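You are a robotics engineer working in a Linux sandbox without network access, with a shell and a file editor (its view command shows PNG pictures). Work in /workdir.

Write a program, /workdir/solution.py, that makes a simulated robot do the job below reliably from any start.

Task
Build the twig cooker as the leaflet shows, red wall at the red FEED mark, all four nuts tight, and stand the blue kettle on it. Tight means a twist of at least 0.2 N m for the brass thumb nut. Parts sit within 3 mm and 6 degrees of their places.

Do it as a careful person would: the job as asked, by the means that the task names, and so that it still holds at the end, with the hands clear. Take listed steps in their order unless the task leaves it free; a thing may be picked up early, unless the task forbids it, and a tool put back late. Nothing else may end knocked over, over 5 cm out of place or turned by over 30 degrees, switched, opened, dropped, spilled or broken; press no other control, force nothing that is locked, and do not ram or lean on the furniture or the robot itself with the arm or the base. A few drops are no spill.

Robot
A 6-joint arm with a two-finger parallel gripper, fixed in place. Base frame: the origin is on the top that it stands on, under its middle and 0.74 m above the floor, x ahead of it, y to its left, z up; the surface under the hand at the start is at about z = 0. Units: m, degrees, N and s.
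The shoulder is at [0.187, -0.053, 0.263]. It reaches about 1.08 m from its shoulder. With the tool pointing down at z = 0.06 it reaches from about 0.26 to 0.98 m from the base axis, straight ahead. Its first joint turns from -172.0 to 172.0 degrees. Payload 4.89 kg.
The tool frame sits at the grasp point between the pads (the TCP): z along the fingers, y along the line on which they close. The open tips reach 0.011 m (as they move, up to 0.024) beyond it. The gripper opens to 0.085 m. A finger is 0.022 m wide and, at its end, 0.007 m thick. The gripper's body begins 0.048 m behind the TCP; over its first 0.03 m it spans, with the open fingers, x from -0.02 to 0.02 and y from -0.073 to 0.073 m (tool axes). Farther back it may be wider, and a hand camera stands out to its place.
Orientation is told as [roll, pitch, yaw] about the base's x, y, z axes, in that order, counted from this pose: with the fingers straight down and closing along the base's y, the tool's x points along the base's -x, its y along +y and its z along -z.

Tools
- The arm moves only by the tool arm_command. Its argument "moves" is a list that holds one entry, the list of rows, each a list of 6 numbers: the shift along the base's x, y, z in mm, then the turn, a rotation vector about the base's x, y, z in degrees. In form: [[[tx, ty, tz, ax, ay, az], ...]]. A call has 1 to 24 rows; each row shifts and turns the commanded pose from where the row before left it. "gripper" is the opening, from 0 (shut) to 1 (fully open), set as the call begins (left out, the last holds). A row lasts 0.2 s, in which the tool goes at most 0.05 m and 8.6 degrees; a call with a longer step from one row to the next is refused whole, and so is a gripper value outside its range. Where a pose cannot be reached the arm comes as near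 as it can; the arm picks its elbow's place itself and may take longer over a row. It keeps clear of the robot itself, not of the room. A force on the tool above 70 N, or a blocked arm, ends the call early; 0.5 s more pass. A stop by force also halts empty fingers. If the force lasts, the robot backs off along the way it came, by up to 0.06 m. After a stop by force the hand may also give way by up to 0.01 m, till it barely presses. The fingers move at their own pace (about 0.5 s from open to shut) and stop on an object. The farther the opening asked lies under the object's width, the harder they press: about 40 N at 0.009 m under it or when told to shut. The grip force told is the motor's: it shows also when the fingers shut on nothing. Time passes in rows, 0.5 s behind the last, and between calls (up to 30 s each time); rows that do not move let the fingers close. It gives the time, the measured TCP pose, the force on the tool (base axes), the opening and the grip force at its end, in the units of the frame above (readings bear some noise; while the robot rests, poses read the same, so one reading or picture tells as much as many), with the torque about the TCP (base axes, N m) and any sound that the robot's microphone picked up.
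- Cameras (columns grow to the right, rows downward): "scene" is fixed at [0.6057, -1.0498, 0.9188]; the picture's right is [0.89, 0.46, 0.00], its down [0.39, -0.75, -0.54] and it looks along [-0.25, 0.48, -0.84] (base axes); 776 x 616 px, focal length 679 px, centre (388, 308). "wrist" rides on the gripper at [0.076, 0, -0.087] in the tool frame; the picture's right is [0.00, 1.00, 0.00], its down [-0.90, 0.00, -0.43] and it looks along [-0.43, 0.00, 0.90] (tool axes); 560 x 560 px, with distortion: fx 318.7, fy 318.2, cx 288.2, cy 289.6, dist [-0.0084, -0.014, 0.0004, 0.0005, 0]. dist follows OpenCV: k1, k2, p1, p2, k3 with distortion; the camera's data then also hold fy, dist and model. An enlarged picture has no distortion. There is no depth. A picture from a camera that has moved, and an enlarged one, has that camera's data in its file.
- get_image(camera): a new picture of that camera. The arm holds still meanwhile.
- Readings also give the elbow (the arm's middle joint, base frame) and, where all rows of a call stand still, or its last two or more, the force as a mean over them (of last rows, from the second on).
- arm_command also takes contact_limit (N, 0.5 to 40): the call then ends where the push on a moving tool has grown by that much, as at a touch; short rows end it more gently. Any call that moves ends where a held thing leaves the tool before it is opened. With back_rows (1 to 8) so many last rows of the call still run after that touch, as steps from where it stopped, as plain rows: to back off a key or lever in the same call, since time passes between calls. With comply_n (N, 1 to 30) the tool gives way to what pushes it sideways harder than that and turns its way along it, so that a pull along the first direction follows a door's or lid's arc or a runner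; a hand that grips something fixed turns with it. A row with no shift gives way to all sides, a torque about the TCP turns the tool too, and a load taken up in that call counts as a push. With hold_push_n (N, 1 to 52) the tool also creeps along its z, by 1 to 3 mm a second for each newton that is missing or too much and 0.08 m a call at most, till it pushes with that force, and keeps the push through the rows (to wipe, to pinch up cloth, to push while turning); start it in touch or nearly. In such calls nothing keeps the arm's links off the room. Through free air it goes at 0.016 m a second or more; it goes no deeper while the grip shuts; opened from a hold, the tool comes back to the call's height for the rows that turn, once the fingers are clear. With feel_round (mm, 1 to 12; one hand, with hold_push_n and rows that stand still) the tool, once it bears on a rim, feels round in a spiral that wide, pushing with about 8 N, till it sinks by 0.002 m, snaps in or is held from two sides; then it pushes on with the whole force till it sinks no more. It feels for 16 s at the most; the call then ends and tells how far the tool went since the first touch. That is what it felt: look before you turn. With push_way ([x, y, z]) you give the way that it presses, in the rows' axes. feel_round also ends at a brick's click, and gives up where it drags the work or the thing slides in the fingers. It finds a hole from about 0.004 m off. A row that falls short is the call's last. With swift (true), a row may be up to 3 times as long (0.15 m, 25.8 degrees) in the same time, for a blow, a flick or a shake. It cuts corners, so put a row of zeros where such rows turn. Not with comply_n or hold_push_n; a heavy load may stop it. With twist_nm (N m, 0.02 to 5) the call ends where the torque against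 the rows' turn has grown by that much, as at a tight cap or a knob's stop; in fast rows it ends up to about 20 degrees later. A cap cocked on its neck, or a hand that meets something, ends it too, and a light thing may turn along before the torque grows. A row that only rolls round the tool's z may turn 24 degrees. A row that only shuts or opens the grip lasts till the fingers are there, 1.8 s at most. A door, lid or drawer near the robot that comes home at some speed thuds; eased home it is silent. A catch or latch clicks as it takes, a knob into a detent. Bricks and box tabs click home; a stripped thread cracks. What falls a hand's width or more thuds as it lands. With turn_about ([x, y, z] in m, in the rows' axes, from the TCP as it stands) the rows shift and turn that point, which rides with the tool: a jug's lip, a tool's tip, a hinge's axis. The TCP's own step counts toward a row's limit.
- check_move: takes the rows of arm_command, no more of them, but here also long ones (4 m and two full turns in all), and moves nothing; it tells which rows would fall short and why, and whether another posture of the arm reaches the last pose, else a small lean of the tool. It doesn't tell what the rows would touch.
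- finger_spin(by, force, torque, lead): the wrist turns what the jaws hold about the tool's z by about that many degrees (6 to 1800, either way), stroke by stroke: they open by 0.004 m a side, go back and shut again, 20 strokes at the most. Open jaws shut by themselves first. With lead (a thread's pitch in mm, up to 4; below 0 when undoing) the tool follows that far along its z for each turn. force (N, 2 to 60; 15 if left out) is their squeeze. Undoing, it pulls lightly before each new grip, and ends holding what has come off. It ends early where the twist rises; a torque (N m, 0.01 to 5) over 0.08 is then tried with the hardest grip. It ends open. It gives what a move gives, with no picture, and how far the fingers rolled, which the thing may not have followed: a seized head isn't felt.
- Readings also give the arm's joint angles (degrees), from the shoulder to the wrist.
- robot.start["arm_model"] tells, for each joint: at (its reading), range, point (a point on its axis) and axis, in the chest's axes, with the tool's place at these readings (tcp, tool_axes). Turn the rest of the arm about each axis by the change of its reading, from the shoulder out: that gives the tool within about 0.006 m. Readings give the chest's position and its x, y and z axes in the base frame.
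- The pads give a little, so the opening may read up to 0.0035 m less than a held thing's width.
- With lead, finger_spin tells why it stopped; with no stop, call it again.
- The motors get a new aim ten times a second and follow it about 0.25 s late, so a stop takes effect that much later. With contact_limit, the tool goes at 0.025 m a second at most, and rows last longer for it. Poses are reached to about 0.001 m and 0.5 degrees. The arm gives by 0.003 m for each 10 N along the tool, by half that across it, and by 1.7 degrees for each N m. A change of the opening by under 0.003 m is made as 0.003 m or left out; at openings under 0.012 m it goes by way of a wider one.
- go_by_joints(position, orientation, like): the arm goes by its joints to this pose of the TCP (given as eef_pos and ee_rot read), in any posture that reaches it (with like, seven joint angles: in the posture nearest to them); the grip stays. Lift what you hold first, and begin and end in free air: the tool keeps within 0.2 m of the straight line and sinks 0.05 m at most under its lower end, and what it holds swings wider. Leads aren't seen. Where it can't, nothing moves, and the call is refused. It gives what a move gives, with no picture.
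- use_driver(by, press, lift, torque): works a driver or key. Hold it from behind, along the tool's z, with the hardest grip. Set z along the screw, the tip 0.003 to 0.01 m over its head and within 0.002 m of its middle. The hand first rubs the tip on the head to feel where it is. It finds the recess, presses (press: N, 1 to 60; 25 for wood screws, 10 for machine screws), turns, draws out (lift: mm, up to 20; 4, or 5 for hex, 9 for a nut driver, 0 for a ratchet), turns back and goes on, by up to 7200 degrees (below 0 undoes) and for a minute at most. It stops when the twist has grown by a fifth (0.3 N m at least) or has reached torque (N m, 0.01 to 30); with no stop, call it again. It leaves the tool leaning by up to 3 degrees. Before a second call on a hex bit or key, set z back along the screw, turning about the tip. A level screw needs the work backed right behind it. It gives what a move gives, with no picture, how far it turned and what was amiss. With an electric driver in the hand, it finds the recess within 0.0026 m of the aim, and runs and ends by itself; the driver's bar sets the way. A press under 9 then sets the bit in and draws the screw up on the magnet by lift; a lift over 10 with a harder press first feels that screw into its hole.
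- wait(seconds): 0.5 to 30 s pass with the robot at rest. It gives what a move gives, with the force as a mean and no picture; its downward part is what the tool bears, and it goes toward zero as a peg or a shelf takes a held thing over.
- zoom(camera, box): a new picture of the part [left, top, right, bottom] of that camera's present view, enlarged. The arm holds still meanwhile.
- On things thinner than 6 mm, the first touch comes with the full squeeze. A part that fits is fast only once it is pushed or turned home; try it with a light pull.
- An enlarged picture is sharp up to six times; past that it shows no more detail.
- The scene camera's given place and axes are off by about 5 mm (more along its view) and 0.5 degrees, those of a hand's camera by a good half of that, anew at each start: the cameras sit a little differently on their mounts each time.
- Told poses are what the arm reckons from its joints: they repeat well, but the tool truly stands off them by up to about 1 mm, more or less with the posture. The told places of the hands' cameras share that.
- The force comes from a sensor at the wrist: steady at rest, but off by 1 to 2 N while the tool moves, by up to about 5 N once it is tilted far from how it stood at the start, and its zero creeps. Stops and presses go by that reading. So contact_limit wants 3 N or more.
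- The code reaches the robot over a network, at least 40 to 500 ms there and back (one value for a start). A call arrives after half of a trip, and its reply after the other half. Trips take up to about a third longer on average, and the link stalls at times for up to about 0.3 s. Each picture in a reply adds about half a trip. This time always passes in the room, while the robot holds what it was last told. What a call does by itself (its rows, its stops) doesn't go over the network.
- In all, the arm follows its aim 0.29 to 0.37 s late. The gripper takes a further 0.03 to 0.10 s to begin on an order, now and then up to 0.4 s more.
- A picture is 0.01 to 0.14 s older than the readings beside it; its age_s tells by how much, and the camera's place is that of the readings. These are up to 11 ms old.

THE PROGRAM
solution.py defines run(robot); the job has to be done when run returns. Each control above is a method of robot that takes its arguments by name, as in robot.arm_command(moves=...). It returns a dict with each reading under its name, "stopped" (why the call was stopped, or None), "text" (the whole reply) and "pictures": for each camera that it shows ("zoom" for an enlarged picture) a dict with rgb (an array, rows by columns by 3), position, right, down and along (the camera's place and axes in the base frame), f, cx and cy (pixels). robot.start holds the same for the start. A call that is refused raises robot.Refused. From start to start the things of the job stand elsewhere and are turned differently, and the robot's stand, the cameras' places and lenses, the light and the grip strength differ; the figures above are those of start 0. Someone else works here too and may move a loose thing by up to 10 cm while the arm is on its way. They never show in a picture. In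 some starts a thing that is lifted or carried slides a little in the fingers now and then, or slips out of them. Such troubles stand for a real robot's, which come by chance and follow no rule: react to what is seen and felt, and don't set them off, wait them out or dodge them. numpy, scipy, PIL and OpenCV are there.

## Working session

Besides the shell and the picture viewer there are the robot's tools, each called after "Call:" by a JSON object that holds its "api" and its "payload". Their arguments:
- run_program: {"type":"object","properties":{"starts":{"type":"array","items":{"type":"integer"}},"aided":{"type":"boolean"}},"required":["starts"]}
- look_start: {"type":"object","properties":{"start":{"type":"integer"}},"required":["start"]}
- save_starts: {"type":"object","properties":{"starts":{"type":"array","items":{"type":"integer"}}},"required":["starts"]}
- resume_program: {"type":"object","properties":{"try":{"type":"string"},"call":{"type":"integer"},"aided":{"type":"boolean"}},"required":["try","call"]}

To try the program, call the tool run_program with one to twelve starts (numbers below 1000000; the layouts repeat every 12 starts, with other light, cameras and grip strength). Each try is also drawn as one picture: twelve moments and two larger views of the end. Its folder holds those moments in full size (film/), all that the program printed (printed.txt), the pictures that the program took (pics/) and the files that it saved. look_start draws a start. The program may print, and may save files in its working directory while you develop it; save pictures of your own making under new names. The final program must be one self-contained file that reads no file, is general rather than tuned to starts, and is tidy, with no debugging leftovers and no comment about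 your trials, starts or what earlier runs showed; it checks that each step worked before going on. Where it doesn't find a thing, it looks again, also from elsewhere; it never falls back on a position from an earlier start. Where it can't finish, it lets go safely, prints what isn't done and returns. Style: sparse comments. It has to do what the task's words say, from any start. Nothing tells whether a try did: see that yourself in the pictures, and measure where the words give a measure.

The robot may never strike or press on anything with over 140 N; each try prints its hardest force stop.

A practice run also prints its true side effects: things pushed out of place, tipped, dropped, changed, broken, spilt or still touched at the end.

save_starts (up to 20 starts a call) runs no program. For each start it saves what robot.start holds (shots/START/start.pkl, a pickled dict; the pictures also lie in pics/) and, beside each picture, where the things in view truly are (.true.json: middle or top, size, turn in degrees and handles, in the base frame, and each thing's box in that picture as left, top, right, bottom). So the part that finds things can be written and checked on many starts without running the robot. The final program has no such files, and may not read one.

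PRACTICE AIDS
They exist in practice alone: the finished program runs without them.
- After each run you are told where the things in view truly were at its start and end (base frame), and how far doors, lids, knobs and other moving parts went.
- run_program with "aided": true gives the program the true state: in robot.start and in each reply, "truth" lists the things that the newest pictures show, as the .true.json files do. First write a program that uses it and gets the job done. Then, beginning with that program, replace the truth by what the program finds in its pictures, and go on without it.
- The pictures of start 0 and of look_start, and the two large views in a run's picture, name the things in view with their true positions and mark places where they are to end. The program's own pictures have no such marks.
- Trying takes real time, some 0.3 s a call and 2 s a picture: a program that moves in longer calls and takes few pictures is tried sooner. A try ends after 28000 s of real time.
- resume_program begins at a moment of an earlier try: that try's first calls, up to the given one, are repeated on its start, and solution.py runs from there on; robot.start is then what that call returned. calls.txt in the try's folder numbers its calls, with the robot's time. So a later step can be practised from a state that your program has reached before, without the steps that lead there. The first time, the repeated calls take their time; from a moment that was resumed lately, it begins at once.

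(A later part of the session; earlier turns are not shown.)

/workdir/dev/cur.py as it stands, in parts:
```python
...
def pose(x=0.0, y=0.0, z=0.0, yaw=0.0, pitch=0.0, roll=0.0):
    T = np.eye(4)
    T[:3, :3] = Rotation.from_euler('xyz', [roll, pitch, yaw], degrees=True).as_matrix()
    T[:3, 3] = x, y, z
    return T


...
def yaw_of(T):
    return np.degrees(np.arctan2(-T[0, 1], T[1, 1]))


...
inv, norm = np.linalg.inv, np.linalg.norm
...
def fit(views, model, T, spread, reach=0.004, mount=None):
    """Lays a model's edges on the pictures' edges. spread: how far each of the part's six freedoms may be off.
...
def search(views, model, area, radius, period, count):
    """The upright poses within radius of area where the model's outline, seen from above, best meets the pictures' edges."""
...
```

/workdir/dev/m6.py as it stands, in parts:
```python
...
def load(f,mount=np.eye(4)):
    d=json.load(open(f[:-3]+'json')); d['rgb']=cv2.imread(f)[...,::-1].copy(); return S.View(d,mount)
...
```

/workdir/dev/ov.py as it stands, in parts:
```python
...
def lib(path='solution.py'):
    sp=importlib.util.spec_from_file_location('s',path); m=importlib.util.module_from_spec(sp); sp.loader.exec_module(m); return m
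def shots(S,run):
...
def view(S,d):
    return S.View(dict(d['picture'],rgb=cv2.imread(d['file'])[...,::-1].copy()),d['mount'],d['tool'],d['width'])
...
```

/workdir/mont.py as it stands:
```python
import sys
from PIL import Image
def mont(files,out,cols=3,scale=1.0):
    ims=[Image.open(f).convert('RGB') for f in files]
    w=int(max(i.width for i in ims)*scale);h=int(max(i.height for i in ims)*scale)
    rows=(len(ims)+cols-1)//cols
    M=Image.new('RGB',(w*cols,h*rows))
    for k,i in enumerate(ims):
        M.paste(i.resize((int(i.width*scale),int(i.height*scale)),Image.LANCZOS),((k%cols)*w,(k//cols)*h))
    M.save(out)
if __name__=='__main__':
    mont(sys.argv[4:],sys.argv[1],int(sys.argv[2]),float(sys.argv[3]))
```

```bash
cd /workdir; python - <<'E'
import pickle
for s in range(12):
    st=pickle.load(open(f'shots/{s}/start.pkl','rb'))
    print(s,st['eef_pos'],st['ee_rot'],st['joint angles'],st['elbow'])
E
cat runs/008_start6/calls.txt | cut -c1-600; ls runs/008_start6/film
```

```text
0 [-0.0358, -0.5777, 0.3429] [0.0, 0.0, 0.0] [-112.7, 12.1, 0.0, 91.7, 103.8, 90.0, -112.7] [0.0321, -0.0849, 0.6789]
1 [0.3854, -0.2833, 0.2906] [0.1, -0.1, 0.0] [-59.2, -6.9, 0.0, 119.8, 112.9, 89.9, -59.2] [0.04, 0.0481, 0.6849]
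2 [0.4243, -0.1554, 0.3482] [0.0, 0.0, 0.0] [-42.9, -15.1, 0.0, 117.3, 102.3, 90.0, -42.8] [-0.016, 0.0798, 0.673]
3 [0.461, 0.2172, 0.3307] [0.0, 0.1, -0.1] [11.4, -5.3, 0.0, 112.1, 106.7, 90.0, 11.4] [0.02, -0.001, 0.686]
4 [0.2146, -0.4614, 0.2621] [0.0, 0.0, -0.1] [-87.5, 2.9, 0.0, 115.0, 117.9, 90.0, -87.4] [0.0677, -0.021, 0.6881]
5 [0.4524, 0.2318, 0.2593] [0.0, 0.0, 0.0] [13.4, -1.2, 0.0, 119.7, 118.4, 90.0, 13.5] [0.049, 0.005, 0.688]
6 [-0.1885, -0.7528, 0.3095] [0.0, 0.0, 0.0] [-118.0, 43.0, 0.0, 50.3, 93.3, 90.0, -118.1] [-0.0701, -0.2591, 0.574]
7 [0.0847, -0.5436, 0.2965] [0.0, 0.0, 0.0] [-101.7, 8.5, 0.0, 103.1, 111.7, 90.0, -101.6] [0.054, -0.063, 0.6832]
8 [0.1549, -0.4244, 0.2692] [-0.1, 0.0, 0.0] [-95.3, -5.0, 0.0, 121.6, 116.7, 90.0, -95.3] [0.07, 0.036, 0.6862]
9 [-0.0362, -0.5591, 0.306] [0.1, -0.1, -0.1] [-113.4, 11.2, 0.0, 98.4, 109.5, 90.0, -113.4] [0.0339, -0.078, 0.6799]
10 [0.3744, -0.2914, 0.3326] [0.0, 0.0, 0.0] [-61.1, -9.5, 0.0, 115.4, 105.9, 90.0, -61.0] [0.032, 0.0648, 0.6819]
11 [0.2753, -0.4512, 0.2731] [0.0, 0.0, 0.0] [-80.0, 3.9, 0.0, 112.1, 116.1, 90.0, -80.0] [0.0722, -0.0269, 0.6867]
1 2.5 s arm_command
2 3.6 s arm_command
00_0s.png
01_0s.png
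02_0s.png
03_0s.png
04_0s.png
05_0s.png
06_4s.png
07_4s.png
08_4s.png
09_4s.png
10_4s.png
11_4s.png
```

View /workdir/runs/008_start6/film.png

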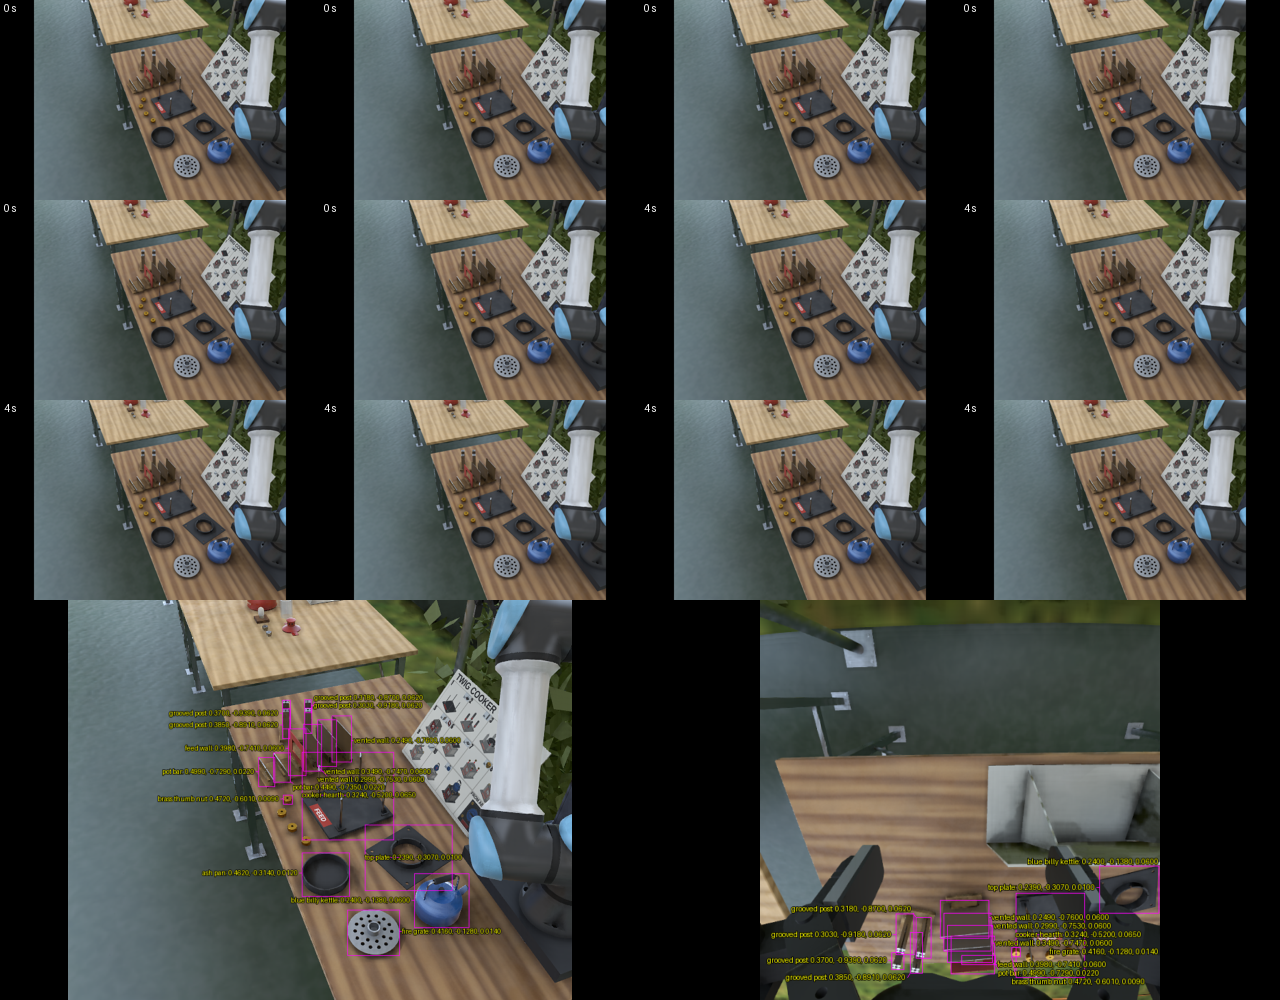

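```bash
cd /workdir; cat > dev/t3.py <<'E'
import sys,json,time; sys.path.insert(0,'dev')
from ov import *
S=lib('dev/cur.py')
def truth(s):
    return json.load(open(f'shots/{s%12}/pics/000_scene.true.json'))['things']
def survey(s,run='008'):
    D=shots(S,f'{run}_start{s}'+'' ) if False else shots2(f'runs/{run}_start{s}')
    V=[view(S,dict(d,mount=D[-1]['mount'])) for d in D]
    return V,D[-1]['fits'][0][1]
def shots2(run):
    D=pickle.load(open(run+'/shots.pkl','rb'))
    files=[f for f in sorted(glob.glob(run+'/pics/*.png')) if not f.split('/')[-1].startswith('000')]
    for d,f in zip(D,files): d['file']=f
    return D
if __name__=='__main__':
  PARTS=dict(post=('grooved post',.012,90,6),wall=('vented wall',.01,180,6),feed_wall=('feed wall',.01,180,2),bar=('pot bar',.01,180,4),pan=('ash pan',0,10,2),grate=('fire grate',0,180,2),plate=('top plate',0,90,2),nut=('brass thumb nut',0,10,6),kettle=('blue billy kettle',0,360,2))
  for name in sys.argv[1:]:
    full,z,period,n=PARTS[name]; model=getattr(S,name+'_edges'); print(name)
    for s in (0,1,2,3,4,5,7,8,9,10,11):
        V,H=survey(s); V=V[6:]
        t=time.time(); F=S.search(V,model,(H[0,3],H[1,3],z),.58,period,n); t=time.time()-t
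        out=[]
        for T,sc in F:
            T2,sh=S.fit(V,model,T,(.005,.005,.0005,.01,.01,3),.006)
            P=T2@S.pose(.0105) if name=='kettle' else T2
            d,q=min(((np.linalg.norm(P[:2,3]-q['centre'][:2]),q) for q in truth(s) if q['name']==full),key=lambda a:a[0])
            out.append(f"{sc:.2f}/{sh:.2f}:{d*1000:.0f},{(S.yaw_of(T2)-q['yaw']+period/2)%period-period/2:.0f}")
        print(s,f'{t:.1f}s',*out)
E
python dev/t3.py post wall feed_wall bar
```

```text
post
0 0.4s 1.07/1.00:1,0 1.00/1.00:1,-1 1.00/1.00:0,-1 0.99/1.00:1,-1 0.77/0.50:816,-2 0.73/0.48:808,-34
1 0.4s 0.97/1.00:2,3 0.96/1.00:2,3 0.95/1.00:2,4 0.92/1.00:2,4 0.74/0.48:813,-19 0.74/0.48:812,39
2 0.3s 0.98/1.00:1,-2 0.97/1.00:1,-2 0.97/1.00:2,-3 0.96/1.00:1,-2 0.70/0.38:454,-9 0.64/0.46:750,-9
3 0.4s 0.99/1.00:1,1 0.99/1.00:0,4 0.98/1.00:0,3 0.97/0.97:0,3 0.69/0.48:271,9 0.63/0.58:23,6
4 0.3s 1.03/0.97:1,-3 1.00/1.00:1,-4 0.98/1.00:1,-2 0.97/1.00:1,-2 0.57/0.55:536,-11 0.57/0.47:549,-41
5 0.4s 1.00/1.00:1,-1 1.00/1.00:1,-0 1.00/1.00:1,-1 0.99/1.00:1,-0 0.63/0.56:701,-32 0.59/0.54:686,-32
7 0.4s 0.97/1.00:1,-3 0.97/1.00:1,-3 0.97/1.00:2,-3 0.96/1.00:2,-3 0.58/0.27:684,-11 0.56/0.79:375,-13
8 0.3s 1.00/1.00:2,0 0.97/1.00:3,-2 0.97/1.00:2,-2 0.97/1.00:2,-2 0.71/0.39:796,1 0.68/0.25:787,-20
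9 0.3s 1.00/1.00:1,-4 0.99/1.00:1,-4 0.98/1.00:1,-4 0.98/1.00:1,-4 0.80/0.43:753,-10 0.73/0.36:739,-40
10 0.4s 0.99/1.00:1,-2 0.99/1.00:1,-2 0.99/1.00:1,-1 0.99/1.00:1,-2 0.74/0.41:765,-7 0.73/0.50:788,-8
11 0.4s 1.00/1.00:2,1 0.99/1.00:2,1 0.99/1.00:1,1 0.99/1.00:1,1 0.67/0.34:678,-30 0.60/0.42:672,16
wall
0 0.5s 0.90/0.91:1,-1 0.89/0.97:1,-1 0.88/0.98:1,-1 0.83/0.32:113,-79 0.77/0.83:18,-1 0.75/0.68:476,-61
1 0.5s 0.99/0.98:2,-1 0.94/0.98:2,-1 0.90/1.00:2,-1 0.75/0.80:27,-1 0.74/0.84:19,-1 0.74/0.77:27,-1
2 0.5s 0.97/1.00:3,0 0.89/0.97:3,0 0.89/0.99:2,0 0.76/0.82:21,0 0.76/0.82:22,-0 0.74/0.79:21,0
3 0.5s 1.01/1.00:1,-0 0.99/1.00:1,-0 0.99/1.00:1,0 0.92/0.70:833,31 0.86/0.40:393,78 0.85/0.43:420,78
4 0.5s 0.95/0.97:2,0 0.93/1.00:2,1 0.89/0.95:1,0 0.79/0.43:88,-89 0.79/0.83:24,1 0.77/0.79:20,0
5 0.5s 0.99/1.00:1,-0 0.97/0.97:1,-0 0.96/1.00:0,-0 0.92/0.59:816,23 0.80/0.89:22,-0 0.79/0.85:28,-0
7 0.5s 0.94/0.93:0,0 0.93/0.93:1,0 0.87/0.95:0,0 0.75/0.81:18,0 0.74/0.39:122,85 0.73/0.74:27,-0
8 0.5s 0.97/1.00:1,1 0.94/1.00:2,0 0.91/0.95:2,1 0.78/0.90:20,0 0.77/0.35:169,82 0.77/0.85:21,0
9 0.5s 0.99/1.00:2,-1 0.98/1.00:2,-0 0.84/0.85:14,-1 0.83/0.90:2,-1 0.80/0.82:26,-1 0.78/0.45:500,-66
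10 0.5s 0.99/1.00:3,-0 0.96/1.00:2,-0 0.95/0.97:2,-0 0.80/0.84:22,-0 0.77/0.84:27,-0 0.76/0.81:28,-0
11 0.4s 0.95/1.00:1,0 0.88/0.99:3,-0 0.78/0.92:14,0 0.78/0.36:61,-78 0.76/0.91:50,0 0.76/0.87:17,1
feed_wall
0 0.5s 0.88/0.90:51,-1 0.86/0.94:151,-1
1 0.5s 0.97/0.98:98,-1 0.89/0.94:49,-1
2 0.4s 0.94/1.00:102,0 0.85/0.93:52,0
3 0.5s 0.98/1.00:101,-0 0.97/1.00:151,-0
4 0.5s 0.93/0.96:102,0 0.92/0.99:52,1
5 0.5s 0.98/0.98:101,-0 0.90/1.00:51,-0
7 0.5s 0.94/0.93:49,0 0.90/0.93:99,0
8 0.5s 0.92/0.99:51,1 0.92/1.00:101,0
9 0.4s 0.97/1.00:52,-1 0.97/1.00:102,-0
10 0.5s 0.95/1.00:102,-0 0.94/0.94:52,-0
11 0.5s 0.91/0.99:50,0 0.85/0.95:100,1
bar
0 0.5s 0.98/0.99:1,-0 0.98/0.98:2,-1 0.83/0.88:17,-0 0.78/0.81:21,-1
1 0.5s 0.97/0.98:3,-1 0.89/0.97:3,-1 0.76/0.89:12,-1 0.73/0.88:15,-1
2 0.5s 0.98/0.98:0,0 0.97/1.00:0,0 0.79/0.81:23,0 0.77/0.90:15,0
3 0.5s 0.99/1.00:1,-0 0.94/0.43:391,-79 0.94/0.99:0,-0 0.89/0.90:120,-0
4 0.4s 0.98/1.00:1,1 0.97/1.00:1,0 0.79/0.34:396,-88 0.78/0.85:20,1
5 0.5s 1.00/1.00:0,-0 0.97/1.00:1,-0 0.88/0.98:939,22 0.80/0.86:21,-0
7 0.5s 0.98/0.99:1,0 0.97/0.99:2,0 0.80/0.87:18,0 0.79/0.92:12,0
8 0.4s 0.96/1.00:2,1 0.96/0.99:2,1 0.81/0.89:24,0 0.79/0.44:465,79
9 0.5s 0.96/1.00:2,-0 0.96/1.00:1,-0 0.83/0.63:203,-0 0.82/0.87:19,-0
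10 0.5s 0.97/0.99:2,-0 0.95/1.00:2,-0 0.79/0.89:15,-0 0.76/0.83:20,-0
11 0.4s 0.98/1.00:1,0 0.89/0.96:1,0 0.81/0.83:19,0 0.78/0.80:20,1
```

```bash
cd /workdir; python dev/t3.py pan grate plate nut kettle;  python mont.py v/a.png 4 0.8 $(for s in 0 3 11; do ls runs/008_start$s/pics/*_wrist.png | tail -4; done)
```

```text
pan
0 0.2s 0.80/1.00:2,3 0.72/0.72:175,3
1 0.2s 0.73/0.98:3,-3 0.67/0.52:282,2
2 0.2s 0.88/0.56:148,-3 0.85/0.39:254,2
3 0.2s 0.80/1.00:0,-2 0.80/0.57:337,-2
4 0.2s 0.78/0.52:251,-1 0.74/1.00:1,4
5 0.2s 0.98/1.00:1,1 0.85/0.54:214,-2
7 0.2s 0.82/0.36:227,5 0.73/0.99:1,-2
8 0.2s 0.73/1.00:2,-0 0.69/0.48:315,-0
9 0.2s 0.80/0.47:285,1 0.76/1.00:2,2
10 0.2s 0.79/0.99:1,-2 0.70/0.52:317,3
11 0.2s 0.82/0.54:313,4 0.77/1.00:1,-0
grate
0 1.5s 1.01/1.00:2,-0 0.36/0.36:243,57
1 1.5s 1.00/1.00:3,0 0.32/0.26:193,-35
2 1.4s 1.00/1.00:1,-0 0.37/0.29:163,-85
3 1.4s 0.97/0.97:1,-0 0.34/0.31:219,83
4 1.4s 1.00/1.00:1,-0 0.33/0.26:36,-0
5 1.4s 0.99/0.99:1,0 0.38/0.36:270,20
7 1.3s 1.00/1.00:2,0 0.35/0.26:157,-7
8 1.3s 1.00/1.00:1,-0 0.30/0.31:57,-0
9 1.3s 1.01/1.00:1,-0 0.35/0.30:207,-61
10 1.4s 1.02/1.00:1,0 0.33/0.27:258,11
11 1.3s 0.86/1.00:1,-0 0.36/0.26:257,30
plate
0 0.3s 0.85/0.99:1,-0 0.34/0.38:17,-0
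1 0.3s 0.83/0.97:3,0 0.33/0.31:249,-17
2 0.3s 0.93/1.00:1,0 0.32/0.34:16,0
3 0.3s 0.98/0.99:2,-0 0.34/0.34:20,0
4 0.3s 0.84/0.98:1,0 0.32/0.40:17,0
5 0.3s 0.93/0.99:1,-0 0.32/0.27:206,1
7 0.3s 0.81/0.99:2,-0 0.31/0.37:15,-0
8 0.3s 0.83/0.98:2,1 0.32/0.98:2,1
9 0.3s 0.89/0.98:2,0 0.31/0.15:249,31
10 0.3s 0.86/1.00:1,-0 0.34/0.39:17,-1
11 0.3s 0.90/0.99:1,-0 0.33/0.32:13,-0
nut
0 0.4s 1.03/1.00:83,-3 1.00/1.00:132,-3 1.00/0.99:76,-3 0.98/1.00:1,-3 0.17/0.21:630,-3 0.17/0.31:745,-3
1 0.4s 1.00/0.99:48,3 1.00/1.00:3,3 0.99/1.00:101,3 0.96/0.90:163,3 0.14/0.19:624,3 0.14/0.14:610,3
2 0.3s 1.05/1.00:72,4 1.00/1.00:154,4 1.00/1.00:191,4 1.00/1.00:1,4 0.31/0.17:550,4 0.26/0.22:557,4
3 0.4s 1.13/1.00:2,5 1.00/1.00:91,5 1.00/1.00:150,5 0.98/0.94:325,5 0.30/0.34:650,-5 0.26/0.33:507,-5
4 0.4s 1.00/1.00:1,4 1.00/1.00:97,4 1.00/1.00:164,4 1.00/1.00:259,4 0.20/0.26:637,4 0.17/0.31:646,4
5 0.4s 1.00/1.00:89,-4 0.99/1.00:49,-4 0.98/1.00:1,-4 0.95/1.00:73,-4 0.30/0.44:560,-4 0.21/0.19:527,-4
7 0.4s 1.03/1.00:53,5 1.00/0.95:2,5 0.96/0.94:222,5 0.96/0.95:247,5 0.19/0.19:518,-5 0.19/0.28:576,-5
8 0.4s 1.02/1.00:2,3 1.00/1.00:134,3 1.00/1.00:210,3 1.00/1.00:74,3 0.17/0.29:660,3 0.17/0.14:656,3
9 0.4s 1.05/1.00:78,3 1.00/1.00:139,3 1.00/1.00:1,3 1.00/0.98:221,3 0.33/0.39:714,3 0.17/0.22:662,3
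10 0.4s 1.00/1.00:53,-2 1.00/1.00:0,-2 1.00/0.97:200,-2 0.99/1.00:60,-2 0.17/0.18:640,-2 0.17/0.31:515,-2
11 0.4s 1.01/1.00:1,3 1.00/1.00:138,3 1.00/0.96:77,3 1.00/0.97:197,3 0.23/0.33:659,3 0.18/0.21:608,3
kettle
0 1.8s 0.71/0.78:1,-0 0.46/0.23:251,-78
1 1.8s 0.80/0.86:3,-1 0.40/0.67:23,-166
2 1.6s 0.98/0.77:1,1 0.41/0.33:172,-106
3 1.6s 0.87/0.94:1,1 0.38/0.20:26,-67
4 1.7s 0.80/0.80:1,1 0.38/0.30:203,179
5 1.7s 0.83/0.94:1,1 0.47/0.24:23,-54
7 1.7s 0.88/0.80:1,-1 0.41/0.27:153,9
8 1.8s 0.74/0.81:3,1 0.42/0.65:22,168
9 2.0s 0.86/0.82:1,-0 0.49/0.31:211,-150
10 1.9s 0.71/0.77:1,1 0.46/0.27:266,-145
11 1.7s 0.76/0.80:1,1 0.37/0.60:4,-15
```

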